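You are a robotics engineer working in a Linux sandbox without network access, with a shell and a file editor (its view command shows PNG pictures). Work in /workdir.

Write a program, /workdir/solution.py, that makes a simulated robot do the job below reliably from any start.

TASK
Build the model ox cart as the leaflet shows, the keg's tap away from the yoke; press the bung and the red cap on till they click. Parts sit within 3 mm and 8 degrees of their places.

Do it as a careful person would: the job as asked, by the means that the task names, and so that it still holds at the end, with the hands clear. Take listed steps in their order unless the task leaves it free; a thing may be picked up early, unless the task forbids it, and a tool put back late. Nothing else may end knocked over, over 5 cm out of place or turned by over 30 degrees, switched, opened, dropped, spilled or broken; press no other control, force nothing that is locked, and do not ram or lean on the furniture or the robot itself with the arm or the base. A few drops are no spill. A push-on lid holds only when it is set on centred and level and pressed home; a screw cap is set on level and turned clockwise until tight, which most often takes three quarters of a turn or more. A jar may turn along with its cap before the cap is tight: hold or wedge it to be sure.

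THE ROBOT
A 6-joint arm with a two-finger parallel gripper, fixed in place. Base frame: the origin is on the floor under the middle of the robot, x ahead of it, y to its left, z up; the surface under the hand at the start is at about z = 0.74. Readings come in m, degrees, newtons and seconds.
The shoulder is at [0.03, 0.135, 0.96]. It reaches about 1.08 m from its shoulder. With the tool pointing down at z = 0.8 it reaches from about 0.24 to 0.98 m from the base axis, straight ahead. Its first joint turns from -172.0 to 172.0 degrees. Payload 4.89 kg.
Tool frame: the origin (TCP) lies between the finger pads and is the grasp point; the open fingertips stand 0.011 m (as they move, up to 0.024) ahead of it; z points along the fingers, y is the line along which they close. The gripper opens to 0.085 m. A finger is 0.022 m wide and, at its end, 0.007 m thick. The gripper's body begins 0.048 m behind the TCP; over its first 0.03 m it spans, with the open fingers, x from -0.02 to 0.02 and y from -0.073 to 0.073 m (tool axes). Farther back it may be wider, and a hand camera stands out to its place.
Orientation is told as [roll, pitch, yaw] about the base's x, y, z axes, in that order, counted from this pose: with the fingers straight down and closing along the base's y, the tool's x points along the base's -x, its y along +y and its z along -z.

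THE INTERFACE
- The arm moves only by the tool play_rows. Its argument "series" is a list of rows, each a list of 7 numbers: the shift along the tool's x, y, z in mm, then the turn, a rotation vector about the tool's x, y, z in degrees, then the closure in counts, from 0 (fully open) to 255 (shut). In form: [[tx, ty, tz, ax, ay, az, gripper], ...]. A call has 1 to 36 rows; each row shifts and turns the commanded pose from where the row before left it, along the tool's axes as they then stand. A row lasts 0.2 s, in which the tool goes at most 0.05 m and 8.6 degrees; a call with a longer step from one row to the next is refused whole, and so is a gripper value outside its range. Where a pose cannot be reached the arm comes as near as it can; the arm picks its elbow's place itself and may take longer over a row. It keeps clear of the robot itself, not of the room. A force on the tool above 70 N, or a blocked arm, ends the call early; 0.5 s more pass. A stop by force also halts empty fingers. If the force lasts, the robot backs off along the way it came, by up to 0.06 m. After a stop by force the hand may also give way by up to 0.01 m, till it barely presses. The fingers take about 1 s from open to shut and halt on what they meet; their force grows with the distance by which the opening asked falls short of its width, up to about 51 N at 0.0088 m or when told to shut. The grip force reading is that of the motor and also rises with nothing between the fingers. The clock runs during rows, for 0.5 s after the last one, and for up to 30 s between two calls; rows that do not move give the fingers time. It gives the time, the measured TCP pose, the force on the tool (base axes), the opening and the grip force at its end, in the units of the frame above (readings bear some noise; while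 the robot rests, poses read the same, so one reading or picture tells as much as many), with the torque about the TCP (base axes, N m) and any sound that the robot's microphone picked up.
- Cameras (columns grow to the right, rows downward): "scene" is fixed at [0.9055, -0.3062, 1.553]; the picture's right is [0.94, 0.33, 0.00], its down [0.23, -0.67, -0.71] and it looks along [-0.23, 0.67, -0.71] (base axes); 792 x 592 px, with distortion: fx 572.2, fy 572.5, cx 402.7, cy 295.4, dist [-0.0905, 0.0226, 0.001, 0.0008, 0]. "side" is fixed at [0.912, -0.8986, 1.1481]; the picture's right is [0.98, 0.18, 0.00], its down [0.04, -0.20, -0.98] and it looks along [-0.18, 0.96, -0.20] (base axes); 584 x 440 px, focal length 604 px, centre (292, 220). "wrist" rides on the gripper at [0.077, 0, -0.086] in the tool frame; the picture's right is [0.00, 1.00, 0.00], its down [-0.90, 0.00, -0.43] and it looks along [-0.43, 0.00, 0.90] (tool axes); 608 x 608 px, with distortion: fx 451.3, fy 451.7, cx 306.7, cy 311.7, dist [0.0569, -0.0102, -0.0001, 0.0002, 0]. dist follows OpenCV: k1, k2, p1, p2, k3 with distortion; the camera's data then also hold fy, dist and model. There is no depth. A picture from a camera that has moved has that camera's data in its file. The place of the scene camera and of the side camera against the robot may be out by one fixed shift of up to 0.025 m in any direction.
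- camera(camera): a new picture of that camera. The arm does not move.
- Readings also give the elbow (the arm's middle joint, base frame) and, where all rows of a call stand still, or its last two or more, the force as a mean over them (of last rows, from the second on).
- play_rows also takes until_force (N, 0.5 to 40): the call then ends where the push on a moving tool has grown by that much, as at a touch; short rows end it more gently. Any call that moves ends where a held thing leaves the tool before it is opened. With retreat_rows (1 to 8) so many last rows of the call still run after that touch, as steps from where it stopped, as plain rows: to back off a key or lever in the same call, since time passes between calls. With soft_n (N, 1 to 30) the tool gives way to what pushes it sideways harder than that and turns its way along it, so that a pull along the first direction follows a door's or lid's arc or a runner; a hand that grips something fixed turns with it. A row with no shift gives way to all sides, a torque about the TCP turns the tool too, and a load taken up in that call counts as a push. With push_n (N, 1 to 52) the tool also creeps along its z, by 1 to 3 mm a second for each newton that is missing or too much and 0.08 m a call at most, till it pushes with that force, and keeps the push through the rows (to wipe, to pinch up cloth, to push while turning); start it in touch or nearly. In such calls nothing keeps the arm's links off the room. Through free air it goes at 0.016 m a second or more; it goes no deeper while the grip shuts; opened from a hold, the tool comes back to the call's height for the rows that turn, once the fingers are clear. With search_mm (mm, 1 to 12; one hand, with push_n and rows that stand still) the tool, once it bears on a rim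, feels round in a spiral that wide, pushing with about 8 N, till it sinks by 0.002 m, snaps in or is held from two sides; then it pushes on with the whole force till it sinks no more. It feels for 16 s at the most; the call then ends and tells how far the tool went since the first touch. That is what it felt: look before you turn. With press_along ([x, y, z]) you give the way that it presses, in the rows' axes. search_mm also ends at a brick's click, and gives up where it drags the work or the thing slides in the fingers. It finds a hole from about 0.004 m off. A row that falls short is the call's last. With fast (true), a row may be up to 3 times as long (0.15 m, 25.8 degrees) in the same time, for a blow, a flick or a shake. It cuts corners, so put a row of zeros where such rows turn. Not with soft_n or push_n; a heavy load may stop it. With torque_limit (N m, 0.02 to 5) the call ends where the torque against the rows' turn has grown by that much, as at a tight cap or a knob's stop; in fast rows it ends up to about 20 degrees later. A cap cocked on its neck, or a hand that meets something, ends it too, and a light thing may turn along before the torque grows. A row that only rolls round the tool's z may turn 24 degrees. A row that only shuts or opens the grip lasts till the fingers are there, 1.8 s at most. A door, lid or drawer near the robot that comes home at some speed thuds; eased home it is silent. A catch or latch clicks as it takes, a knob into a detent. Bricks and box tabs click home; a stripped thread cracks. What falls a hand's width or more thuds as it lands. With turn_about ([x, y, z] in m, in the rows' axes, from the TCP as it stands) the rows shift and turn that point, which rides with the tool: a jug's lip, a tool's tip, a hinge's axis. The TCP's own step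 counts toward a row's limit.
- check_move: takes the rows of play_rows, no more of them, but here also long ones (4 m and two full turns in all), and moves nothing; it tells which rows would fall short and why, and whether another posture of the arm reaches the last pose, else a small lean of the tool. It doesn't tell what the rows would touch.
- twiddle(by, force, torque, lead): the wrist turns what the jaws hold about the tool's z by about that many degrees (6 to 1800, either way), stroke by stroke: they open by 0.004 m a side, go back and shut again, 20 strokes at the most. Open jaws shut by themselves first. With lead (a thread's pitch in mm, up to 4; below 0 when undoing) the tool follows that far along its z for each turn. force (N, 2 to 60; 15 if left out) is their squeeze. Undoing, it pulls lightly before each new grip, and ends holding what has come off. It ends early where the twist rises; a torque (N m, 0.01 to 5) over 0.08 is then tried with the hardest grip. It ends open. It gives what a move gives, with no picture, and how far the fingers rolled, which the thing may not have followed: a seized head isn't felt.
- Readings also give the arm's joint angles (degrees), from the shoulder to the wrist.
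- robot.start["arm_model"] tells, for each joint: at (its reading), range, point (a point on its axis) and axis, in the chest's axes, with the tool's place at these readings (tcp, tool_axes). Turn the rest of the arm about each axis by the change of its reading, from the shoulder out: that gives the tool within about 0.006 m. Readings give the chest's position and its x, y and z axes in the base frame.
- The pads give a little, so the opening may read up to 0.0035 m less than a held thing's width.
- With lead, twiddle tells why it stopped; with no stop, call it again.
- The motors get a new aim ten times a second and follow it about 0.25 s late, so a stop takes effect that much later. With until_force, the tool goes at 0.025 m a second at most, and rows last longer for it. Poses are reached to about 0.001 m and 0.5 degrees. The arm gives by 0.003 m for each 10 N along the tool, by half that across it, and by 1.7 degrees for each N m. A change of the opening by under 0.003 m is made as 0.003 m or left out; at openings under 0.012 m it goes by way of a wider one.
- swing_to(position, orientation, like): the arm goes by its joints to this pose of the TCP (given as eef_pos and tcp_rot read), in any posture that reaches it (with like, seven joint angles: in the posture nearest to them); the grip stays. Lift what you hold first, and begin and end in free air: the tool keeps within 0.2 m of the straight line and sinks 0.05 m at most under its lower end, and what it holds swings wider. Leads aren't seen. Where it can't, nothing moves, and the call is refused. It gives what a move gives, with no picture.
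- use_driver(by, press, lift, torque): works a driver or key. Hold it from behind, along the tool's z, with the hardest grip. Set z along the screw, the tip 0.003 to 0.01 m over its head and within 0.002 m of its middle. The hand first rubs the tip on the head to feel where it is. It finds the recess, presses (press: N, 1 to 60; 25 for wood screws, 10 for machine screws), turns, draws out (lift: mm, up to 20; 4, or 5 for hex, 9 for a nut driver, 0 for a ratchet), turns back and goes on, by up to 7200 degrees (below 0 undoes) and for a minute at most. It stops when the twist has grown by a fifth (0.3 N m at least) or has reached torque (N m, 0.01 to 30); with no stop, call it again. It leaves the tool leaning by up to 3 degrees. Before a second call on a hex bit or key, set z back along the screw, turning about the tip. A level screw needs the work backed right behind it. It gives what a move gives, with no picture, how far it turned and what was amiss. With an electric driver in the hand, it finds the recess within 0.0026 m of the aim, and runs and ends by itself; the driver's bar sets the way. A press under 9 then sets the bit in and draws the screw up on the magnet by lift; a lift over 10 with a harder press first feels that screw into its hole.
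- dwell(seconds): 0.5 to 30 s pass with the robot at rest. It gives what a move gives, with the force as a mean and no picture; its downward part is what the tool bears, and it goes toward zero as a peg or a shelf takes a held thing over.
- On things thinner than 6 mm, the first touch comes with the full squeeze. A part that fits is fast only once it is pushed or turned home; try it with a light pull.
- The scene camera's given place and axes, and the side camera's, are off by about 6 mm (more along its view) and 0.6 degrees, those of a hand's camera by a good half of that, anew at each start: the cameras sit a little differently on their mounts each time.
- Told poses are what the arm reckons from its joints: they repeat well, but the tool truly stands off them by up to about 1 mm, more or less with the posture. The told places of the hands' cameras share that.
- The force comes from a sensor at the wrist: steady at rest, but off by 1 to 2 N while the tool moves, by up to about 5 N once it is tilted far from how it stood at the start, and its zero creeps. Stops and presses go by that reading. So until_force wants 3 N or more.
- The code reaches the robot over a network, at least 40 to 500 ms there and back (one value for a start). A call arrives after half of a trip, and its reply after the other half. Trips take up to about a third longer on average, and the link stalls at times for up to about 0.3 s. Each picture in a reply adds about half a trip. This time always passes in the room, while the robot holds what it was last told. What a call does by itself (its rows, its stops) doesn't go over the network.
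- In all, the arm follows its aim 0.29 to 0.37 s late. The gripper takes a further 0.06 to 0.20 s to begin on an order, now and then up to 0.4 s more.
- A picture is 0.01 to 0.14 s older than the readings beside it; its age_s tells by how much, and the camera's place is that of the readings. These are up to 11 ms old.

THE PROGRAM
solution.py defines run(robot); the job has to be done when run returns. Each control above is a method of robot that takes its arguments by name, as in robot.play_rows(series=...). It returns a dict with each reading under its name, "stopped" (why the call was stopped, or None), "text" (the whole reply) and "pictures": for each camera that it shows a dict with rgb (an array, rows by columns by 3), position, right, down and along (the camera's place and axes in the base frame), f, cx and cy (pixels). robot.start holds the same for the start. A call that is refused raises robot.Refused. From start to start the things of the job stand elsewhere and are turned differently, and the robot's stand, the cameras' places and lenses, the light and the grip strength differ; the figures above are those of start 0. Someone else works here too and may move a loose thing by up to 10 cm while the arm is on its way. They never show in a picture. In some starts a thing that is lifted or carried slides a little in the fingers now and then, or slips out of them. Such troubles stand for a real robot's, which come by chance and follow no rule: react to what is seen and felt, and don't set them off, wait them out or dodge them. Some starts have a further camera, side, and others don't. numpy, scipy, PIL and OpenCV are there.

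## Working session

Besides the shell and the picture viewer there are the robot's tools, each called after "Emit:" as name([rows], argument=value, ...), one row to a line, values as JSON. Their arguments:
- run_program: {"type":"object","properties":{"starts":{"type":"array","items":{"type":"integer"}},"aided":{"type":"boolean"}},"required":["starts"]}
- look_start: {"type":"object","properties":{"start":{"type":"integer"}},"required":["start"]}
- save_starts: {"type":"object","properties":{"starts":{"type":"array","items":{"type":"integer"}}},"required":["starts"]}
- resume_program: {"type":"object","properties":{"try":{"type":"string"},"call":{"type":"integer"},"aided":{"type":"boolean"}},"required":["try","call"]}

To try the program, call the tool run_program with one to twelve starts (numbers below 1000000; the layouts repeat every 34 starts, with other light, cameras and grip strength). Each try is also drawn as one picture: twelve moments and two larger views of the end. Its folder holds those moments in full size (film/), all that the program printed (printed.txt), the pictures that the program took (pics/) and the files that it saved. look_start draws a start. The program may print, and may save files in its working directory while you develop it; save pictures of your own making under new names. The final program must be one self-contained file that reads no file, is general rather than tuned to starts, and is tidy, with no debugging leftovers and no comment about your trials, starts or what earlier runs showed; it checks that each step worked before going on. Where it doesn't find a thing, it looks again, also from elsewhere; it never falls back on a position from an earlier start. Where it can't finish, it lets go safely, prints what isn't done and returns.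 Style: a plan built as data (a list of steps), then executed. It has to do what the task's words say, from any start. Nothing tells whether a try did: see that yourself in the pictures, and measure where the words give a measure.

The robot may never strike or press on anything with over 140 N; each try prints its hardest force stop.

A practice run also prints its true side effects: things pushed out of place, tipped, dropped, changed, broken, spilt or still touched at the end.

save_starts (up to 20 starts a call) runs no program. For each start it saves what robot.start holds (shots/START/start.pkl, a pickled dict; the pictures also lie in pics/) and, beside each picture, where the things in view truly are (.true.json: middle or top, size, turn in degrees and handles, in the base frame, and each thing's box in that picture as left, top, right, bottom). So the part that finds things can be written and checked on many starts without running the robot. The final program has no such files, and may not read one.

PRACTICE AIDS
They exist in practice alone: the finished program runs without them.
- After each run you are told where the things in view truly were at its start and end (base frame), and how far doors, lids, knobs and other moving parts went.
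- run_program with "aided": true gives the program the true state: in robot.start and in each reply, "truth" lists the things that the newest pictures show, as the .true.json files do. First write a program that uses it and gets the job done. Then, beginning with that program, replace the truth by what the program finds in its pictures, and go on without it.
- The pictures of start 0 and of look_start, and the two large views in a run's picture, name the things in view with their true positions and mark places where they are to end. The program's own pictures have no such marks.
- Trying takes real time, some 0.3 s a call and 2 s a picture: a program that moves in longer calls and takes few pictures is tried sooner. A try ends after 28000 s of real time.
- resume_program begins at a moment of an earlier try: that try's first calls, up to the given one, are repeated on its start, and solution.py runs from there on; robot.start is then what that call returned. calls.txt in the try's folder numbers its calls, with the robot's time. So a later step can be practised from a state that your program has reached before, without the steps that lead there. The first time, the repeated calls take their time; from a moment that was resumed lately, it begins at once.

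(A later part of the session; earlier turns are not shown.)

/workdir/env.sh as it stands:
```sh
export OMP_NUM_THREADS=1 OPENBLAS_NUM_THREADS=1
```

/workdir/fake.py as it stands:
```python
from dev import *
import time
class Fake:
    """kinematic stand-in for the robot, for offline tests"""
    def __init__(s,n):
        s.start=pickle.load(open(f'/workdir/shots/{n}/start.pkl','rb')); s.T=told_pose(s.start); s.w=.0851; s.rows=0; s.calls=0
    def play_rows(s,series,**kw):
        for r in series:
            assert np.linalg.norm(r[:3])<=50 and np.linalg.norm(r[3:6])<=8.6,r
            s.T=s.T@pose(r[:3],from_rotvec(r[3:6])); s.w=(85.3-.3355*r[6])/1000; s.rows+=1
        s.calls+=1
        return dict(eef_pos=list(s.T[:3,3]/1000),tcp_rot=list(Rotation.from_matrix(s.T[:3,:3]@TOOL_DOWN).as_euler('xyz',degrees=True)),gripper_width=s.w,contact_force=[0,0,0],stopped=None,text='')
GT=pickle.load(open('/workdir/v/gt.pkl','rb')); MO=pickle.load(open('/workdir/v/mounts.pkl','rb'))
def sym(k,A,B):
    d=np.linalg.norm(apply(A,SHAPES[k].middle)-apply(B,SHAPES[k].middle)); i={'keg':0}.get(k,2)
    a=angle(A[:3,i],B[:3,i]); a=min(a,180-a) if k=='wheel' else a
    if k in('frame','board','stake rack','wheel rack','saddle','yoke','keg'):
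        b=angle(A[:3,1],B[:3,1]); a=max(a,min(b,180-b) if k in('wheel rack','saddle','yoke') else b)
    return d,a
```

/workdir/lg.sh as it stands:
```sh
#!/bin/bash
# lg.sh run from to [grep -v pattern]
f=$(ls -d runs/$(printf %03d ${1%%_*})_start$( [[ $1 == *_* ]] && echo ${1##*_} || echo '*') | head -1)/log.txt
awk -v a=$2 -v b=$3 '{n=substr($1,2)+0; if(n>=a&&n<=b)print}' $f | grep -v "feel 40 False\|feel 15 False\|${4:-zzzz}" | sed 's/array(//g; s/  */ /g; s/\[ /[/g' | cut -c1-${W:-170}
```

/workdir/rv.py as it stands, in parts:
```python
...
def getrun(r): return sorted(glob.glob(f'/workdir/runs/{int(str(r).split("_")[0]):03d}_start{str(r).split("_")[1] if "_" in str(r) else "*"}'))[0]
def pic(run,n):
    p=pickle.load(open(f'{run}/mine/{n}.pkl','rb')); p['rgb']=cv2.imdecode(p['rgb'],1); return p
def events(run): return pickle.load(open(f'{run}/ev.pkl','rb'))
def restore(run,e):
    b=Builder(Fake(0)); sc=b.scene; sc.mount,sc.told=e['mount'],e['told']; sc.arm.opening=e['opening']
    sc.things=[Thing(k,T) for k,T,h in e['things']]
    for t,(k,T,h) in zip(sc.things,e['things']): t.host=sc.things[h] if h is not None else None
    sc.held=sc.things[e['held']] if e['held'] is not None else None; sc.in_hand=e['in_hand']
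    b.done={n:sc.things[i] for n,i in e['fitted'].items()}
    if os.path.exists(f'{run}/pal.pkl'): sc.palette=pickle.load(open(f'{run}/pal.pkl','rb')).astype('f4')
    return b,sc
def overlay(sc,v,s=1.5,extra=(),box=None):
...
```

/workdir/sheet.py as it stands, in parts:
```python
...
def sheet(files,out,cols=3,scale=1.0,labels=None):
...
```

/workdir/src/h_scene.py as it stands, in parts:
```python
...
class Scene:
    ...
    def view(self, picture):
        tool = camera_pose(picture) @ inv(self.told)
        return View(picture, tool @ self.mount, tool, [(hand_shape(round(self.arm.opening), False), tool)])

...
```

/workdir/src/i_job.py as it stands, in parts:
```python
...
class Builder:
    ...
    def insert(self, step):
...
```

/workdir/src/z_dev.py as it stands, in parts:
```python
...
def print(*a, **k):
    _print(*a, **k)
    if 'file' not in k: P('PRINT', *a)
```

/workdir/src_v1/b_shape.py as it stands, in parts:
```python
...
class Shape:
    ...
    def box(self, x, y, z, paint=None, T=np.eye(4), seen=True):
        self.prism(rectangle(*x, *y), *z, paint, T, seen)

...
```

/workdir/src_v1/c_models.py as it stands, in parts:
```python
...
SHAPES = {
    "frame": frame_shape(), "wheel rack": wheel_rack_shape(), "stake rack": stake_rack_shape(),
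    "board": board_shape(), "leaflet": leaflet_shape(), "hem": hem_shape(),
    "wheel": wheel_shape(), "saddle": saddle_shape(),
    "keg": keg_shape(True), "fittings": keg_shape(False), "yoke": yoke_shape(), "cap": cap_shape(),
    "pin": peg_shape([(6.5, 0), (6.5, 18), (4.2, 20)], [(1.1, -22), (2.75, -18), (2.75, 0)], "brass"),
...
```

View /workdir/runs/012_start5/film.png

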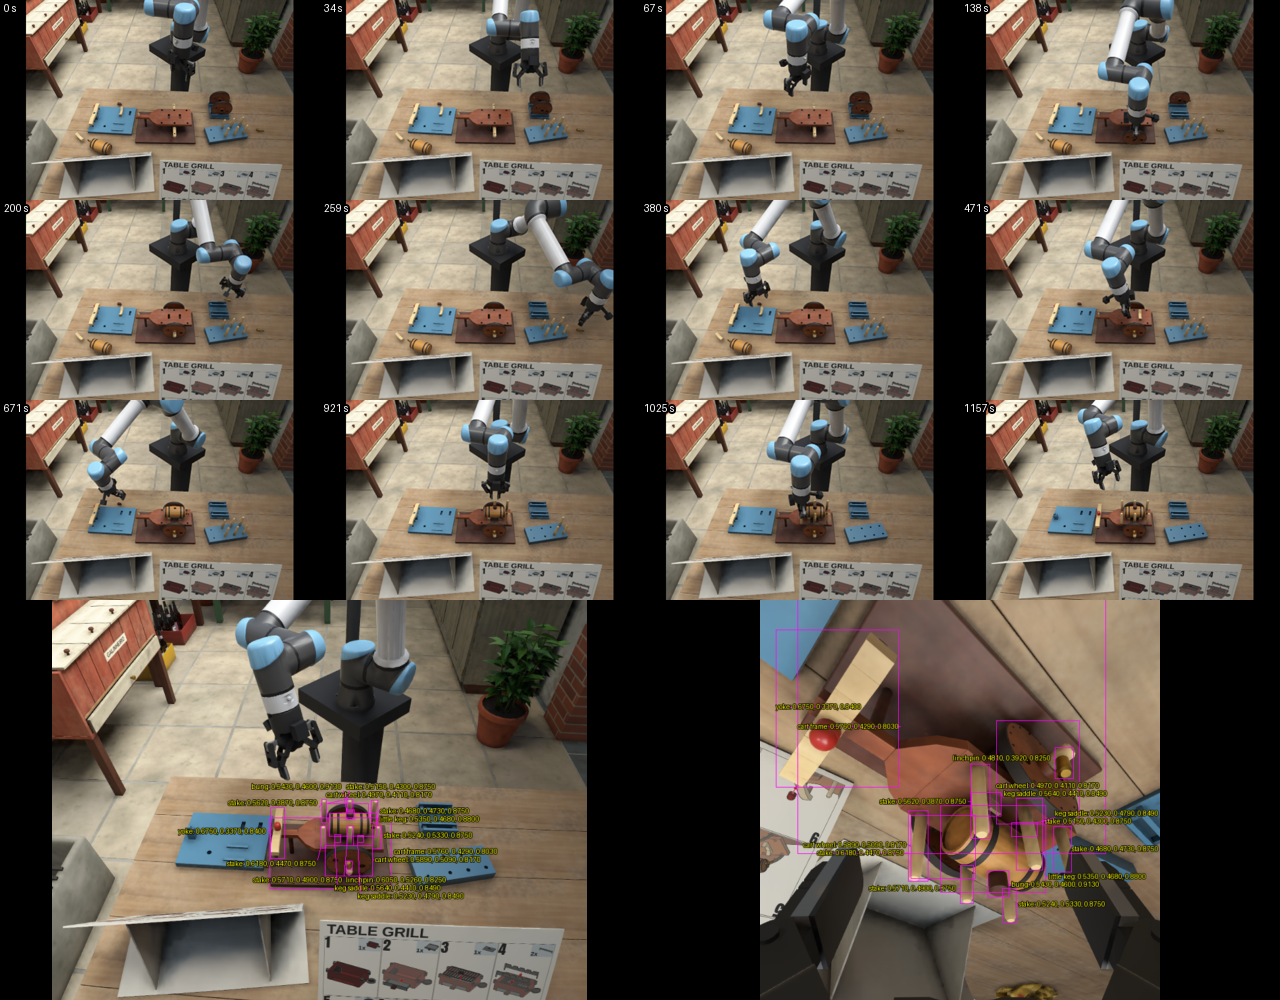

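```bash
cd /workdir && for s in 29 24; do n=$(grep -m1 "PRINT fit stake" runs/012_start$s/log.txt | sed 's/\[\([0-9]*\).*/\1/'); echo "== $s $n"; W=150 ./lg.sh 12_$s $((n-6)) $((n+22)); done; n=$(grep -m1 "PRINT fit saddle" runs/012_start1/log.txt | sed 's/\[\([0-9]*\).*/\1/'); echo == 1;  W=150 ./lg.sh 12_1 $((n-10)) $((n+12))
```

```text
== 29 300
[297 p78 1003s] refit frame True 0.79 [0.06 -0.34 -0.41 -0.24 -0. -0. ]
[297 p78 1003s] refit frame True 0.78 [-0.02 -0.05 -0.07 -0.04 0. 0.01]
[297 p78 1004s] sits wheel True 0.74 [-0.13 -0.34 0. ] [0.02 -0.09 0. ]
[297 p78 1004s] refit frame True 0.78 [-0. -0.01 -0.01 -0.01 0. -0. ]
[297 p78 1004s] sits wheel True 0.7 [0.02 -0.83 -0.26] [-0.05 -0.33 -0. ]
[297 p78 1004s] refit frame True 0.78 [-0. -0. 0.01 -0. 0. -0. ]
[297 p78 1004s] sits pin True 0.78 [0.27 -0.36 0.21] [1.3 -0.59 0. ]
[297 p78 1004s] refit frame True 0.78 [-0. -0. -0. -0. 0. 0.]
[297 p78 1004s] sits pin True 0.87 [-0.61 0.2 0.06] [-3.55 -2.51 0. ]
[297 p78 1005s] refit frame True 0.78 [-0. -0. 0. -0. -0. -0.]
[297 p78 1005s] sits keg True 0.81 [1.53 0.87 0.47] [0.62 0.06 -0.02]
[297 p78 1005s] refit keg True 0.8 [0.01 0.01 0.01 0.01 -0. -0.01]
[297 p78 1005s] sits bung True 0.81 [0.09 0.26 0. ] [-2.1 0.04 -0. ]
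[297 p78 1005s] take stake [448.89 674.01 800.16] cost 0.2 tilt 0 0 ((0, 0, 63), [0., 1., 0.]), 12.2) open 23.2 23.2
[300 p79 1016s] refit stake False 0.27 [0. 0. 0. 0. -0. -0.]
[300 p79 1016s] PRINT fit stake: the stake is not where it was
[302 p79 1018s] feel 10 False before [0. 0. 0.1] after [0.3 0. -0.3 0. 0. 0. ] [0.1 0.1 1. ]
[306 p81 1026s] spot stake rack 2 0.87 [0.1 -0.18 0.02 -0.03 0.03 -0.03]
[310 p83 1035s] spot stake 2 0.62 [-0.16 -0.24 0.2 0.03 -0.01 -1.43]
[310 p83 1036s] take stake [448.83 673.62 800.42] cost 0.2 tilt 0 0 ((0, 0, 63), [0., 1., 0.]), 12.2) open 23.2 23.2
[314 p84 1045s] refit stake False 0.4 [0. 0. 0. 0. -0. 0.]
[314 p84 1045s] PRINT fit stake: the stake is not where it was
[316 p84 1047s] feel 10 False before [0. 0. 0.] after [0.2 0.2 -0.6 0. 0. 0. ] [0.3 -0.3 0.8]
== 24 400
[397 p106 1278s] refit frame True 0.71 [-0.38 0.07 -0.14 0.12 0.18 0.04]
[397 p106 1279s] refit frame True 0.72 [-0.02 -0. -0. 0.01 0.02 -0. ]
[397 p106 1279s] sits wheel True 0.76 [-0.23 -1.11 0.88] [-0.1 -0.07 0. ]
[397 p106 1279s] refit frame True 0.72 [-0.01 0.01 0. 0. 0.01 -0. ]
[397 p106 1279s] sits wheel True 0.67 [-0.19 -0.92 0.65] [-0.51 -0.09 0. ]
[397 p106 1279s] refit frame True 0.71 [0. -0.01 0.01 0. -0. 0. ]
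[397 p106 1279s] sits pin True 0.78 [1.01 -0.33 0.79] [1.24 -0.1 0. ]
[397 p106 1280s] refit frame True 0.72 [-0. 0. -0.01 -0. -0. -0. ]
[397 p106 1280s] sits pin True 0.68 [-0.69 0.68 0.16] [-4.47 -1.61 0. ]
[397 p106 1280s] refit frame True 0.72 [0. -0. 0.01 0. 0. -0. ]
[397 p106 1280s] sits keg True 0.81 [0.19 0.49 0.41] [1.57 -0.19 0.23]
[397 p106 1280s] refit keg True 0.81 [0.01 0. 0.01 0.01 -0.02 -0.01]
[397 p106 1281s] sits bung True 0.82 [-0.58 -0.06 -0.38] [-0.44 -1.69 0. ]
[397 p106 1281s] take stake [485.63 719.39 797.25] cost 0.0 tilt 0 0 ((0, 0, 63), [0., 1., 0.]), 12.2) open 23.2 23.2
[400 p107 1288s] refit stake False 0.22 [0. 0. 0. 0. 0. 0.]
[400 p107 1288s] PRINT fit stake: the stake is not where it was
[402 p107 1291s] feel 10 False before [0. 0. 0.1] after [0.4 0.1 -0.3 0. 0. 0. ] [-0.2 -0.4 -1.4]
[406 p109 1299s] spot stake rack 2 0.77 [0.28 -0.76 0.86 -0.01 -0. 0.05]
[410 p111 1308s] spot stake 2 0.66 [0.39 0.05 -0.46 -0.15 -0.01 3.25]
[410 p111 1308s] take stake [486.33 718.77 797.66] cost 0.0 tilt 0 0 ((0, 0, 63), [0., 1., 0.]), 12.2) open 23.2 23.2
[413 p112 1313s] refit stake False 0.41 [0. 0. 0. 0. -0. -0.]
[413 p112 1313s] PRINT fit stake: the stake is not where it was
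[415 p112 1316s] feel 10 False before [-0.1 0.1 0.1] after [-0.1 0.2 -0.3 0.05 -0.09 0.1 ] [-0.8 0.2 -1.9]
== 1
[157 p44 581s] refit frame True 0.92 [-0.03 -0.16 0.29 -0.01 -0. -0.01]
[157 p44 581s] sits saddle True 0.61 [-0.25 -0.21 -0.11] [0.5 -0.03 -0.26]
[162 p46 593s] spot saddle 2 0.85 [-0.12 -0.35 -0.04 0.64 -0.59 179.77]
[162 p46 593s] take saddle [610.12 548.36 755.29] cost 2.6 tilt 0 0 ((0, 0, 10), [0., 1., 0.]), 58) open 69 69
[165 p47 604s] refit saddle False 0.39 [0. 0. 0. 0. 0. 0.]
[165 p47 604s] PRINT fit saddle: the saddle is not where it was
[167 p47 606s] feel 10 False before [0. 0. 0.2] after [-0.2 -0.1 -0.5 0. 0. 0. ] [-0.3 1.1 -0.1]
[172 p49 619s] spot saddle 2 0.71 [0.35 0.17 0.49 0.03 0.33 179.93]
[172 p49 619s] take saddle [610.43 548.52 755.79] cost 2.6 tilt 0 0 ((0, 0, 10), [0., 1., 0.]), 58) open 69 69
[176 p50 633s] refit saddle False 0.33 [0. 0. 0. 0. 0. 0.]
[176 p50 633s] PRINT fit saddle: the saddle is not where it was
```

```bash
cd /workdir && cat src/d_view.py src/e_find.py
```

```text
# ---------------------------------------------------------------- pictures and edge fitting

FINE = 32  # steps to a grey level in a view's image


def camera_pose(picture):
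    R = Rotation.from_matrix(np.c_[picture["right"], picture["down"], picture["along"]]).as_matrix()
    return pose(1000 * np.array(picture["position"]), R)


class View:
    """A picture freed of distortion, where it was taken from, and the shapes that ride with the camera and block it."""

    def __init__(self, picture, T, tool=None, blockers=()):
        self.T, self.tool, self.blockers = T, tool, list(blockers)
        rgb = np.asarray(picture["rgb"], np.uint8)
        self.size = np.array(rgb.shape[1::-1])
        lens = np.array([[picture["f"], 0, picture["cx"]], [0, picture.get("fy", picture["f"]), picture["cy"]], Z])
        bend = np.array(picture.get("dist", np.zeros(5)), float)
        self.lens = cv2.getOptimalNewCameraMatrix(lens, bend, self.size, 0)[0]
        maps = cv2.initUndistortRectifyMap(lens, bend, None, self.lens, self.size, cv2.CV_32FC1)
        rgb = cv2.remap(rgb, *maps, cv2.INTER_CUBIC, borderMode=cv2.BORDER_REPLICATE)
        self.image = cv2.GaussianBlur(rgb.astype(np.int16) * FINE, (0, 0), 0.6)
        self.focal, self.centre = np.diag(self.lens)[:2], self.lens[:2, 2]

    def code(self, uv=None):
        """The colours of some pixels, or of all, as numbers into a palette."""
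        colours = self.image if uv is None else self.image[uv[..., 1], uv[..., 0]]
        return colours // (4 * FINE) @ np.array([4096, 64, 1], np.int32)

    def slope(self):
        """The direction in which the brightness changes, shortened where it barely does."""
        grey = cv2.GaussianBlur(np.log(self.image @ np.full(3, 1 / 3 / FINE, np.float32) + 15), (0, 0), 1.5)
        dx, dy = cv2.Sobel(grey, cv2.CV_32F, 1, 0), cv2.Sobel(grey, cv2.CV_32F, 0, 1)
        return np.dstack([dx, dy]) / (np.hypot(dx, dy) + 0.3)[..., None]

    def project(self, points):
        c = (points - self.T[:3, 3]) @ self.T[:3, :3]
        return c[..., :2] / np.maximum(c[..., 2:], 1.0) * self.focal + self.centre

    def on_level(self, uv, z):
        xy = (np.asarray(uv, float) - self.centre) / self.focal
        way = np.concatenate([xy, np.ones(xy.shape[:-1] + (1,))], -1) @ self.T[:3, :3].T
        return self.T[:3, 3] + way * (z - self.T[2, 3]) / np.minimum(way[..., 2:], -0.02)

    def from_above(self, image, corner, cell, count):
        """The image laid onto a level square grid that begins at a corner."""
        H = self.lens @ self.T[:3, :3].T @ np.c_[cell * X, cell * Y, corner - self.T[:3, 3]]
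        laid = cv2.warpPerspective(image, H, (count, count), flags=cv2.WARP_INVERSE_MAP + cv2.INTER_LINEAR)
        if H[2, 2] + count * np.minimum(H[2, :2], 0).sum() < 0:
            laid[H[2, 0] * np.arange(count) < -H[2, 1] * np.arange(count)[:, None] - H[2, 2]] = 0
        return laid

    def inside(self, uv, margin=3):
        return np.all((uv > margin) & (uv < self.size - 1 - margin), -1)

    def sees(self, points, others=()):
        """Which points lie in the picture with nothing in front of them."""
        seen = self.inside(self.project(points))
        for shape, T in [*self.blockers, *others]:
            back = inv(T)
            seen[seen] = ~shape.hides(apply(back, points[seen]), apply(back, self.T[:3, 3]), 0.3)
        return seen

    def covered(self, things, paints=None):
        """A mask of the pixels that the things' solids cover, or only their solids of some paints."""
        mask = np.zeros(self.size[::-1], np.uint8)
        for shape, T in things:
            for solid, paint in zip(shape.solids, shape.paints):
                if paints is None or paint in paints:
                    uv = self.project(apply(T, solid)).clip(-2e4, 2e4)
                    cv2.fillConvexPoly(mask, cv2.convexHull(uv.astype(np.int32)), 1)
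        return cv2.dilate(mask, np.ones((5, 5), np.uint8)) > 0


def read(image, uv):
    uv = uv.astype(np.float32)
    return cv2.remap(image, uv[..., 0], uv[..., 1], cv2.INTER_LINEAR, borderMode=cv2.BORDER_REPLICATE)


class Trace:
    """The visible edges of a shape at a pose, as points of one view with the normals across them."""

    def __init__(self, shape, T, view, others=(), count=350):
        eye = apply(inv(T), view.T[:3, 3])
        pixel = np.linalg.norm(eye - shape.middle) / view.focal[0]
        self.slack = np.clip(0.45 / pixel, 1.0, 1.6)
        edge, t, outline = shape.samples(eye, max(2.0 * pixel, min(14 * shape.radius / count, 9 * pixel)))
        a, b = shape.edges[edge, :3], shape.edges[edge, 3:6]
        local = a + t[:, None] * (b - a)
        keep = view.sees(apply(T, local), others) if len(local) else np.zeros(0, bool)
        if keep.any():
            keep[keep] = ~shape.hides(local[keep], eye)
        self.view, self.edge, self.t, self.outline, self.local = view, edge[keep], t[keep], outline[keep], local[keep]
        points = apply(T, self.local)
        self.uv = view.project(points)
        along = unit(view.project(points + 0.1 * unit(b - a)[keep] @ T[:3, :3].T) - self.uv)
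        self.normal = along[:, ::-1] * [1, -1]

    def support(self, poses):
        """For each of many nearby poses, how much of these edges the picture would show."""
        points = self.local[::3] @ poses[:, :3, :3].transpose(0, 2, 1) + poses[:, None, :3, 3]
        return (dot(read(self.view.slope(), self.view.project(points)), self.normal[::3]) ** 2).sum(1)

    def search(self, reach):
        """For each point, the offset (px) of the best picture edge within reach, and its contrast."""
        if not len(self.uv):
            self.offset = self.contrast = self.goal = np.zeros(0)
            return self
        s = np.arange(-reach - 1, reach + 1.01, 0.5)
        line = self.uv[:, None] + s[:, None] * self.normal[:, None]
        side = (self.normal[:, ::-1] * [1, -1])[:, None]
        profile = sum(read(self.view.image, line + k * side) for k in (-1, 0, 1)) / np.float32(3 * FINE)
        slope = np.linalg.norm(profile[:, 2:] - profile[:, :-2], axis=2)
        mid = slope[:, 1:-1]
        peak = (mid >= slope[:, :-2]) & (mid > slope[:, 2:])
        contrast = mid / (20 + profile[:, 2:-2].mean(2))
        merit = peak * np.minimum(contrast, 0.3) * np.exp(-0.5 * (s[2:-2] / (0.6 * reach)) ** 2)
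        i, rows = merit.argmax(1), np.arange(len(mid))
        before, here, after = slope[rows, i], slope[rows, i + 1], slope[rows, i + 2]
        self.offset = s[i + 2] + 0.25 * np.clip((after - before) / (2 * here - before - after + 1e-6), -1, 1)
        self.contrast = contrast[rows, i] * peak[rows, i]
        self.goal = ((self.uv + self.offset[:, None] * self.normal) * self.normal).sum(1)
        return self

    def errors(self, T, scale):
        """Misfits (px) at pose T, their weights, the points, and the misfits' gradients by the points."""
        points = apply(T, self.local)
        miss = self.goal - (self.view.project(points) * self.normal).sum(1)
        weight = np.clip((self.contrast - 0.03) / 0.1, 0, 1) * np.clip(1 - (miss / scale) ** 2, 0, 1) ** 2
        c = (points - self.view.T[:3, 3]) @ self.view.T[:3, :3]
        across = np.c_[self.normal, -(self.normal * c[:, :2]).sum(1) / c[:, 2]] * self.view.focal[0] / c[:, 2:]
        return miss, weight, points, across @ self.view.T[:3, :3].T


def nudged(T, step):
    """T shifted (mm) and turned about its own origin (degrees) in the outer axes."""
    return pose(T[:3, 3] + step[:3], from_rotvec(step[3:]) @ T[:3, :3])


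def gradient(points, across, about):
    return np.c_[across, np.radians(np.cross(points - about, across))]


def stiffness(spread, R=np.eye(3)):
    """The weights that hold a pose within a spread (mm, degrees) along and about the axes R."""
    B = np.kron(np.eye(2), R)
    return B / np.square(np.asarray(spread, float)) @ B.T


def offset(T, U, point):
    """The shift of one of T's points, and the turn, that take T to U."""
    return np.r_[apply(U, point) - apply(T, point), rotvec(U[:3, :3] @ T[:3, :3].T)]


def fit(shape, T, views, stiff, others=(), reaches=(6, 4, 3, 2), prior=None, pivot=None):
    """Refines a pose on the edges in the views, held to the prior as stiffly as given."""
    prior, pivot = T if prior is None else prior, shape.middle if pivot is None else pivot
    for reach in reaches:
        traces = [t.search(reach) for t in (Trace(shape, T, v, others) for v in views) if len(t.uv)]
        for scale in (1.5, 1.0, 0.7):
            H, g = stiff.copy(), stiff @ offset(T, prior, pivot)
            for trace in traces:
                miss, weight, points, across = trace.errors(T, max(scale * reach, 1.3))
                J = gradient(points, across, apply(T, pivot))
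                weight = weight / (0.5 * reach) ** 2
                H, g = H + J.T @ (J * weight[:, None]), g + J.T @ (weight * miss)
            step = np.linalg.solve(H, g)
            T = shifted(pivoted(T, from_rotvec(step[3:]), pivot), step[:3])
    return T


def agreement(shape, T, views, others=()):
    """The share of a shape's visible edges that the views show, and how many edge points were looked at."""
    traces = [Trace(shape, T, v, others).search(2) for v in views]
    hits = np.concatenate([[]] + [(np.abs(t.offset) < t.slack) * np.clip((t.contrast - 0.03) / 0.07, 0, 1) for t in traces])
    return (hits.mean() if len(hits) else 0.0), len(hits)


# ---------------------------------------------------------------- finding things

def tint(rgb):
    c = np.log(rgb + 6.0)
    return np.stack([c[..., 0] - c[..., 1], c[..., 1] - c[..., 2], c.mean(-1)], -1)


def palette_from(views):
    """For each pixel code, the chance of each paint. The commonest colour at table height is the table's."""
    tints = []
    for view in views:
        uv = np.mgrid[4:view.size[0]:8, 4:view.size[1]:8].reshape(2, -1).T
        reach = np.linalg.norm(view.on_level(uv, TABLE)[:, :2], axis=1)
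        uv = uv[(reach > 550) & (reach < 900)]
        tints.append(tint(view.image[uv[:, 1], uv[:, 0]] / FINE))
    tints = np.concatenate(tints)
    table = np.median(tints, 0)
    for _ in range(12):
        weight = np.exp(-0.5 * (((tints - table) / (0.03, 0.03, 0.3)) ** 2).sum(1))
        table = weight @ tints / weight.sum()
    colours = tint(np.mgrid[2:256:4, 2:256:4, 2:256:4].reshape(3, -1).T) - table
    chances = np.zeros((len(colours), len(TINTS)), np.float32)
    for number, (paint, (mean, spread, (a, b, c))) in enumerate(TINTS.items()):
        C = np.outer(spread, spread) * np.array([[1, a, b], [a, 1, c], [b, c, 1]])
        far = (((colours - mean) @ np.linalg.inv(C)) * (colours - mean)).sum(1)
        chances[:, number] = (2 if paint == "table" else 1) * (1 + far / 8) ** -5.5 / np.sqrt(np.linalg.det(C))
    chances /= chances.sum(1, keepdims=True) + 0.3
    browns = [PAINTS.index("bed"), PAINTS.index("dark")]
    chances[:, browns] += 0.6 * chances[:, browns[::-1]]
    chances[:, PAINTS.index("white")] = np.interp(colours[:, 1], (-0.4, -0.28, -0.16, -0.02), (0, 1, 1, 0))
    return chances


def shown_dots(shape, T, view, others):
    """Which of a shape's painted points a view shows."""
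    points = apply(T, shape.dots + 0.5 * shape.normals)
    use = (unit(view.T[:3, 3] - points) * (shape.normals @ T[:3, :3].T)).sum(1) > 0.3
    use[use] = view.sees(points[use], [(shape, T), *others])
    return use


def paint_match(shape, poses, views, shown, palette):
    """For each pose, how well the colours in the views fit a shape's paints."""
    total = np.zeros(len(poses))
    for view, use in zip(views, shown):
        points = shape.dots[use] @ poses[:, :3, :3].transpose(0, 2, 1) + poses[:, None, :3, 3]
        uv = (view.project(points) + 0.5).clip(0, view.size - 1).astype(int)
        total += palette[view.code(uv), shape.paint[use]].sum(1)
    return total / max(1, np.sum(shown))


def settle(shape, T, views, others, palette, spread, seed=0):
    """Moves a rough pose, by about the spread (mm, degrees), to where the colours fit best."""
    chance = np.random.default_rng(seed)
    for scale in (1.0, 0.5):
        shown = [shown_dots(shape, T, v, others) for v in views]
        centre, width = np.zeros(6), scale * np.array(spread, float)
        for _ in range(5):
            steps = centre + width * chance.standard_normal((48, 6))
            poses = np.tile(np.eye(4), (len(steps), 1, 1))
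            poses[:, :3, :3] = Rotation.from_rotvec(steps[:, 3:], degrees=True).as_matrix() @ T[:3, :3]
            poses[:, :3, 3] = apply(T, shape.middle) + steps[:, :3] - poses[:, :3, :3] @ shape.middle
            value = paint_match(shape, poses, views, shown, palette) - 0.002 * ((steps / spread) ** 2).sum(1)
            best = steps[np.argsort(-value)[:8]]
            centre, width = best.mean(0), 0.7 * best.std(0) + 0.35 * width
        T = shifted(pivoted(T, from_rotvec(centre[3:]), shape.middle), centre[:3])
    return T


def merit(shape, T, views, others, palette):
    """From 0 to 1: how surely the views show this shape at this pose."""
    share, count = agreement(shape, T, views, others)
    match = paint_match(shape, T[None], views, [shown_dots(shape, T, v, others) for v in views], palette)[0]
    return share * min(1.0, 0.15 + 1.3 * match) * count / (count + 8)


@functools.cache
def stencils(kind):
    """For each way to rest: its pose, points on top with their paints, and points just outside the outline."""
    shape, found = SHAPES[kind], []
    for rest in RESTS[kind][:1] if kind == "keg" else RESTS[kind]:
        top = np.flatnonzero((shape.normals @ rest[2, :3] > 0.5)
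                             & ~shape.hides(shape.dots + 0.5 * shape.normals, apply(inv(rest), 1e4 * Z)))
        top = top[np.linspace(0, len(top) - 1, min(len(top), 36)).astype(int)]
        corners = apply(rest, shape.corners)
        ring = (corners[:, None, :2] + circle(3 + shape.radius / 12, 8)).reshape(-1, 2)
        ring = ring[np.resize(ConvexHull(ring).vertices, len(ConvexHull(ring).vertices) + 1)]
        walked = np.r_[0, np.cumsum(np.linalg.norm(np.diff(ring, axis=0), axis=1))]
        stops = np.linspace(0, walked[-1], 20, endpoint=False)
        halo = np.c_[(*(np.interp(stops, walked, c) for c in ring.T), np.full(20, min(12, corners[:, 2].mean())))]
        if kind == "hem":
            halo = np.repeat(halo[halo[:, 1] < 8], 2, 0)
        found.append((rest, apply(rest, shape.dots[top]), shape.paint[top], halo))
    return found


def footholds(xy, fixtures):
    """The level places at these points where something could lie: on the table or on top of a fixture."""
    found = []
    for level in (0, 7, 14.6, 18, 28, 104):
        points = np.c_[xy, np.full(len(xy), TABLE + level)]
        below, above = (gaps(points + dz * Z, fixtures, 2) for dz in (-1, 2))
        found.append(points[((below < 0) | (level == 0)) & (above > 0)])
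    return np.concatenate(found)


def guesses(kind, views, others, fixtures, palette, centre, span):
    """Rough poses within span of a centre at which the views show a thing's paints, unexplained by other things."""
    shape = SHAPES[kind]
    paints = np.unique(shape.paint)
    cell = np.clip(shape.radius / 20, 2, 5)
    count = int(2 * (span + 1.5 * shape.radius + 20) / cell)
    corner = centre[:2] - cell * count / 2
    tall = [(s, T) for s, T in others if not any(s is f for f, _ in fixtures)]
    images, chances = [], (150 * palette[:, paints]).astype(np.uint8)
    for view in views:
        seen = ~view.covered([*view.blockers, *tall])
        fresh = seen & ~view.covered(fixtures, [PAINTS[p] for p in paints])
        images.append(np.dstack([chances[view.code()] * fresh[..., None], seen * np.uint8(150)]))

    @functools.cache
    def layer(level):
        total = np.zeros((count, count, len(paints) + 1), np.uint16)
        for view, image in zip(views, images):
            total += view.from_above(image, np.r_[corner, TABLE + 6 * level], cell, count)
        return (total[..., :-1] * (np.float32(150) / (total[..., -1:] + 60))).astype(np.uint8).reshape(-1, len(paints)).T.copy()

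    def rate(places, yaws):
        rates = np.zeros((len(yaws), len(places)), np.float32)
        cells = np.round((places[:, :2] - corner) / cell).astype(int) @ (1, count)
        steps = np.array([np.round((points @ turn(Z, yaw).T)[:, :2] / cell).astype(int) @ (1, count) for yaw in yaws])
        for ground in np.unique(places[:, 2]):
            on = np.flatnonzero(places[:, 2] == ground)
            levels = np.round((points[:, 2] + ground - TABLE) / 6).astype(int)
            rates[:, on] = sum(np.float32(w / 150) * layer(level)[c].take(cells[on] + step[:, None], mode="clip")
                               for w, level, c, step in zip(weights, levels, channels, steps.T))
        return rates

    ticks = np.arange(-span, span + 1, 2 * cell)
    grid = np.stack(np.meshgrid(ticks, ticks), -1).reshape(-1, 2)
    places = footholds(grid[np.linalg.norm(grid, axis=1) <= span + cell] + centre[:2], fixtures)
    found = []
    for rest, dots, paint, halo in stencils(kind):
        points, weights = np.r_[dots, halo], np.r_[np.full(len(dots), 1 / len(dots)), np.full(len(halo), -0.7 / len(halo))]
        channels = np.searchsorted(paints, np.r_[paint, np.full(len(halo), np.bincount(paint).argmax())])
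        inner, outer = np.sort(np.linalg.norm(halo[:, :2], axis=1))[[0, -1]]
        likely = places[rate(places, (0, 45, 90, 135)).max(0) > 0.03]
        yaws = np.arange(0, 360, 10.0)
        rates = rate(likely, yaws)
        for _ in range(6):
            if not rates.size or rates.max() < 0.08:
                break
            i, j = np.unravel_index(rates.argmax(), rates.shape)
            close = np.linalg.norm(likely - likely[j], axis=1) < 0.7 * outer
            alike = np.abs((yaws - yaws[i] + 180) % 360 - 180) < (50 if outer > 1.2 * inner else 181)
            rates[np.ix_(alike, close)] = -1
            fine = likely[j] + cell * np.array([(x, y, 0) for x in range(-3, 4) for y in range(-3, 4)])
            turns = yaws[i] + np.arange(-8, 9, 2)
            finer = rate(fine, turns)
            i, j = np.unravel_index(finer.argmax(), finer.shape)
            found.append((finer.max(), pose(fine[j], turn(Z, turns[i])) @ rest))
    found.sort(key=lambda f: -f[0])
    return [T for value, T in found[:8] if value > 0.5 * found[0][0]]


def keg_turned_right(T, views, others, palette):
    """The keg's body looks alike all round and from both ends: its tap and bung hole tell how it lies."""
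    trials = []
    for end, roll in itertools.product((0, 180), np.arange(0, 360, 15)):
        U = T @ pose(R=turn(Z, end) @ turn(X, roll))
        U = fit(SHAPES["fittings"], U, views, stiffness((0.3, 0.3, 0.3, 8, 0.3, 0.3), U[:3, :3]), others, (6, 3), None, 0 * X)
        trials.append((merit(SHAPES["fittings"], U, views, others, palette), U))
    return fit(SHAPES["keg"], max(trials, key=lambda t: t[0])[1], views, stiffness((2, 2, 2, 3, 3, 3)), others, (3, 2))


def leaflet_at(hem, views, others, palette):
    """How well the views show a leaflet that stands at a hem, with its print or its back to the robot, and its pose."""
    shape, found = SHAPES["leaflet"], [(0.0, None)]
    steps = np.array([pose((x, y, 0), turn(Z, a)) for x in range(-90, 91, 5) for y in range(-18, 19, 4) for a in range(-3, 4)])
    strip = np.array([(x, y, 1.66 * y) for x in range(-200, 201, 8) for y in range(10, 60, 6)])
    for printed, side in ((True, np.eye(4)), (False, pose(190 * Y, turn(Z, 180)))):
        traces = [t for t in (Trace(shape, hem @ side, v, others) for v in views) if len(t.uv)]
        if traces:
            poses = hem @ steps @ side
            T = poses[sum(t.support(poses) for t in traces).argmax()]
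            T = fit(shape, T, views, stiffness((8, 8, 0.1, 0.02, 0.02, 3)), others)
            points = apply(T @ inv(side), strip)
            codes = np.concatenate([v.code(v.project(points[v.sees(points, others)]).astype(int)) for v in views])
            inked = palette[codes, PAINTS.index("dark")].sum() > 0.07 * len(codes)
            share, count = agreement(shape, T, views, others)
            found.append((share * count / (count + 60) - 0.2 * (inked != printed), T))
    return max(found, key=lambda f: f[0])


def best_fit(kind, starts, views, others, palette):
    """The best pose that can be made of some rough ones, and its merit."""
    shape, fixture = SHAPES[kind], SHAPES[kind].radius > 80

    def refined(T, spread, seed=None):
        near = [v for v in views if v.inside(v.project(apply(T, shape.middle)), -0.6 * shape.radius)]
        if seed is not None:
            T = settle(shape, T, near, others, palette, spread, seed)
        T = fit(shape, T, near, stiffness(np.maximum(spread, (0, 0, 1, 0, 0, 0))), others)
        return merit(shape, T, near, others, palette), T, near

    level = (8, 8, 0.1, 0.02, 0.02, 6) if fixture else (3, 3, 0.1, 0.5, 0.5, 8)
    seeds = [0] if fixture else [None, 0]
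    trials = [refined(T, level, seed) for T in starts for seed in seeds]
    trials.sort(key=lambda t: -t[0])
    if not trials:
        return 0.0, None
    if not fixture:
        for seed, (_, T, _) in enumerate([trials[0]] + trials[:4]):
            value, T, near = refined(T, (3, 3, 4, 10, 10, 8), seed or None)
            trials.append((value - 0.03, T, near))
    value, T, near = max(trials, key=lambda t: t[0])
    if kind == "keg" and value > 0.3:
        T = keg_turned_right(T, near, others, palette)
        value = merit(shape, T, near, others, palette)
    return value, T
```

```bash
cd /workdir && . ./env.sh && cat > mv.py <<'E'
# mv.py run:pic ... -> v/a.png
from rv import *
ims=[]; s=float(os.environ.get('S',0.9)); box=eval(os.environ.get('BOX','None'))
for a in sys.argv[1:]:
    r,n=a.split(':'); raw=n.endswith('r'); n=int(n.rstrip('r')); run=getrun(r); E=events(run)
    m=min([e['pic'] for e in E if e['pic']>=n] or [E[-1]['pic']]); e=[e for e in E if e['pic']==m][-1]
    b,sc=restore(run,e); v=sc.view(pic(run,n))
    if raw:
        im=cv2.resize((v.image[:,:,::-1]//32).astype("u1"),None,fx=s,fy=s,interpolation=cv2.INTER_CUBIC)
        ims.append(im[int(box[1]*s):int(box[3]*s),int(box[0]*s):int(box[2]*s)] if box else im)
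    else: ims.append(overlay(sc,v,s,[(SHAPES[e['kind']],e['T'])] if e['tag']=='spot' and e['T'] is not None else [],box))
sheet(ims,'v/a.png',int(os.environ.get('C',2 if len(ims) in (2,4) else 3)),1,sys.argv[1:])
E
S=1.4 BOX="(140,100,470,480)" python mv.py 12_29:84 12_24:112 12_1:50 12_29:84r 12_24:112r 12_1:50r
```

```text
(no output)
```

View /workdir/v/a.png

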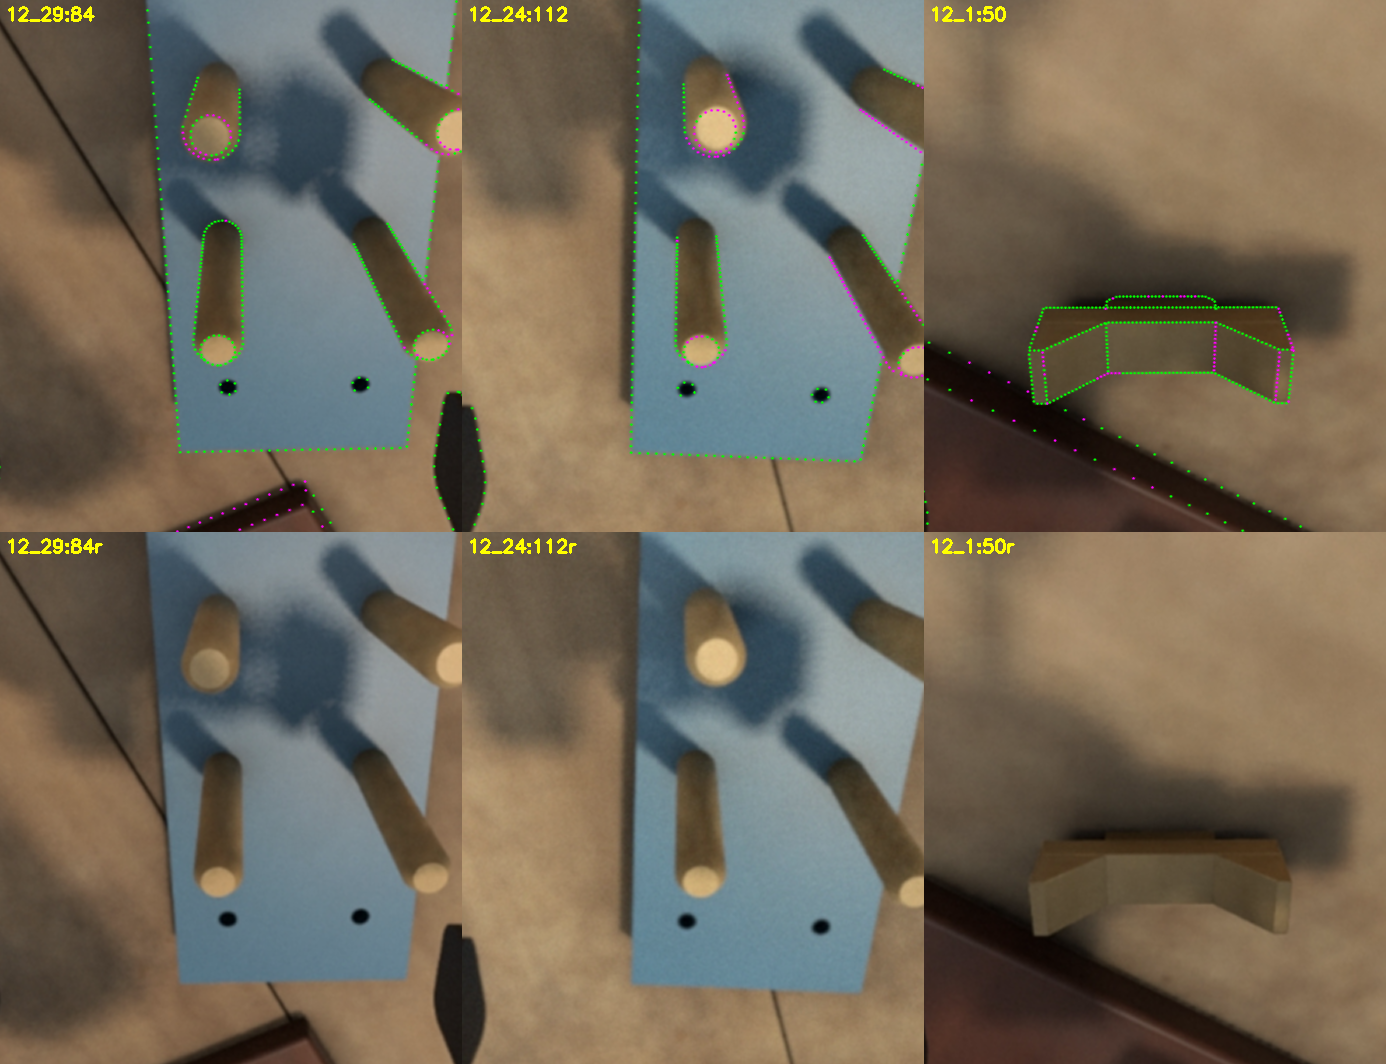

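```bash
cd /workdir && n=$(grep -m1 "PRINT fit keg" runs/012_start3/log.txt | sed 's/\[\([0-9]*\).*/\1/'); W=200 ./lg.sh 12_3 $((n-16)) $((n+40)); echo == 7; n=$(grep -m1 "PRINT fit pin" runs/012_start7/log.txt | sed 's/\[\([0-9]*\).*/\1/'); W=200 ./lg.sh 12_7 $((n-14)) $((n+10)); echo == 24;  n=$(grep -m1 "PRINT fit pin" runs/012_start24/log.txt | sed 's/\[\([0-9]*\).*/\1/'); W=200 ./lg.sh 12_24 $((n-8)) $((n+10))
```

```text
[177 p48 647s] refit frame True 0.91 [-0.25 0.07 0.04 0. -0. 0.01]
[177 p48 647s] sits saddle True 0.91 [-0.43 -0.12 -0.1 ] [0.52 -0.3 0.02]
[184 p51 669s] spot keg 3 0.84 [0. 0.01 -0.02 -0.47 -0.13 0.22]
[184 p51 671s] take keg [705.38 206.14 768.54] cost 0.0 tilt 0 0 ((0, 0, 0), [0., 1., 0.]), 57) open 68 68
[187 p52 680s] refit keg True 0.87 [0.12 -0.12 0.05 0.16 -0.04 -0.2 ]
[190 p52 685s] feel 8 False before [-0.23 0.52 0.2 ] after [-0.07 0.87 -0.62 0.23 -0.19 0.2 ] [0.1 0.1 0.9]
[192 p52 691s] held 56.8 [-0.2 -0.6 -1.8] [-0.38 0. -0.42 -0. 0.09 -0. ]
[193 p52 693s] TEXT stopped in row 7: the held thing left the tool; the commanded pose is now the measured one ['heard: thud'] [-0.6, 0.1, 0.1]
[193 p52 693s] PRINT fit keg: the arm was stopped on its way
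[195 p52 697s] feel 10 False before [-0.2 0.1 0.2] after [-0.1 0. 0. 0.03 0.09 -0. ] [0. -0.3 -0.5]
[203 p55 719s] spot keg 3 0.08 [-64.45 4.39 -0.2 -0.27 0.41 -62.16]
[211 p58 746s] spot keg 3 0.11 [-70.03 11.44 -1.13 0.52 0.48 123.95]
== 7
[71 p25 352s] refit frame True 0.88 [-0.13 0.71 0.14 0.17 -0.07 -0.04]
[71 p25 352s] sits wheel True 0.78 [0.05 -0.36 -1.5 ] [-0.07 0.32 -0. ]
[76 p27 363s] spot pin 2 0.89 [-0.02 0.01 0.65 15.73 3.49 -0.43]
[76 p27 369s] take pin [650.97 561.48 745.79] cost 0.0 tilt 0 0 ((0, 0, 9.5), [0., 1., 0.]), 13) open 24 24
[79 p28 380s] refit pin True 0.83 [-0.1 -0.25 -0.35 0.06 -0.5 0.26]
[82 p28 385s] feel 8 False before [-0.1 0.12 -0.28] after [0.26 0.48 -0.71 -0.19 0.14 -0.16] [-0.1 0.4 0.8]
[84 p28 390s] held 12.8 [0.4 0.5 -0.4] [-0.29 0. -0.54 -0. 0.18 0. ]
[85 p28 393s] TEXT stopped in row 5: the held thing left the tool; the commanded pose is now the measured one [] [-0.1, 0.7, -0.4]
[85 p28 393s] PRINT fit pin: the arm was stopped on its way
[87 p28 395s] feel 10 False before [0.1 0.1 0.1] after [-0. 0.3 0.3 -0.12 0.08 -0. ] [0. 0.5 0. ]
[94 p30 418s] spot pin 2 0.85 [-35.55 -6.49 -0.8 -0.01 0.46 13.15]
== 24
[154 p43 619s] spot pin 2 0.88 [0.04 0.47 -1.36 -0.46 179.88 -0.03]
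[154 p43 620s] take pin [474.33 424.27 744.15] cost 9.8 tilt 52 37 ((0, 0, 14.5), [0., 1., 0.]), 13) open 24 24
[157 p44 628s] refit pin True 0.73 [-0.03 1.37 -0.09 -0.35 -0.11 0.12]
[160 p44 633s] feel 8 False before [-0.16 -0.35 -0.06] after [-0.43 0.2 0.42 0.1 0.07 -0.13] [-0.8 -0.6 0.1]
[162 p44 639s] TEXT stopped in row 9: the held thing left the tool; the commanded pose is now the measured one [] [-0.9, -0.2, 0.1]
[162 p44 639s] feel 40 True before [-0.53 0.2 0.42] after [-0.23 0.3 0.42 0.1 0.13 -0.05] [-0.9 -0.2 0.1]
[162 p44 639s] PRINT fit pin: the pin did not come along
[164 p44 642s] feel 10 False before [0.1 0. -0. ] after [0.2 -0.1 0.3 0. -0.06 -0.08] [-1.2 0.2 0.1]
[169 p46 653s] spot pin 2 0.78 [9.52 28.3 -1.75 0.21 -0.37 -90.5 ]
[169 p46 654s] take pin [484.87 427.79 744.69] cost 9.8 tilt 52 37 ((0, 0, 14.5), [0., 1., 0.]), 13) open 24 24
[172 p47 664s] refit pin True 0.73 [0.01 0.97 -0.15 -0.27 -0.08 0.29]
```

```bash
cd /workdir && . ./env.sh && S=0.75 python mv.py 12_3:53r 12_3:54r 12_3:55r 12_3:56r 12_3:57r 12_3:58r; python - <<'E'
import sys; sys.path.insert(0,'/workdir')
from rv import *
p=pic(getrun('12_3'),55); print([t for t in p['truth'] if 'little' in str(t)])
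E
```

```text
[{'name': 'little keg', 'centre': [0.638, 0.233, 0.802], 'size': [0.124, 0.057, 0.057], 'yaw': 10.0, 'tilt': 90, 'foot_top_z': [0.74, 0.864]}]
```

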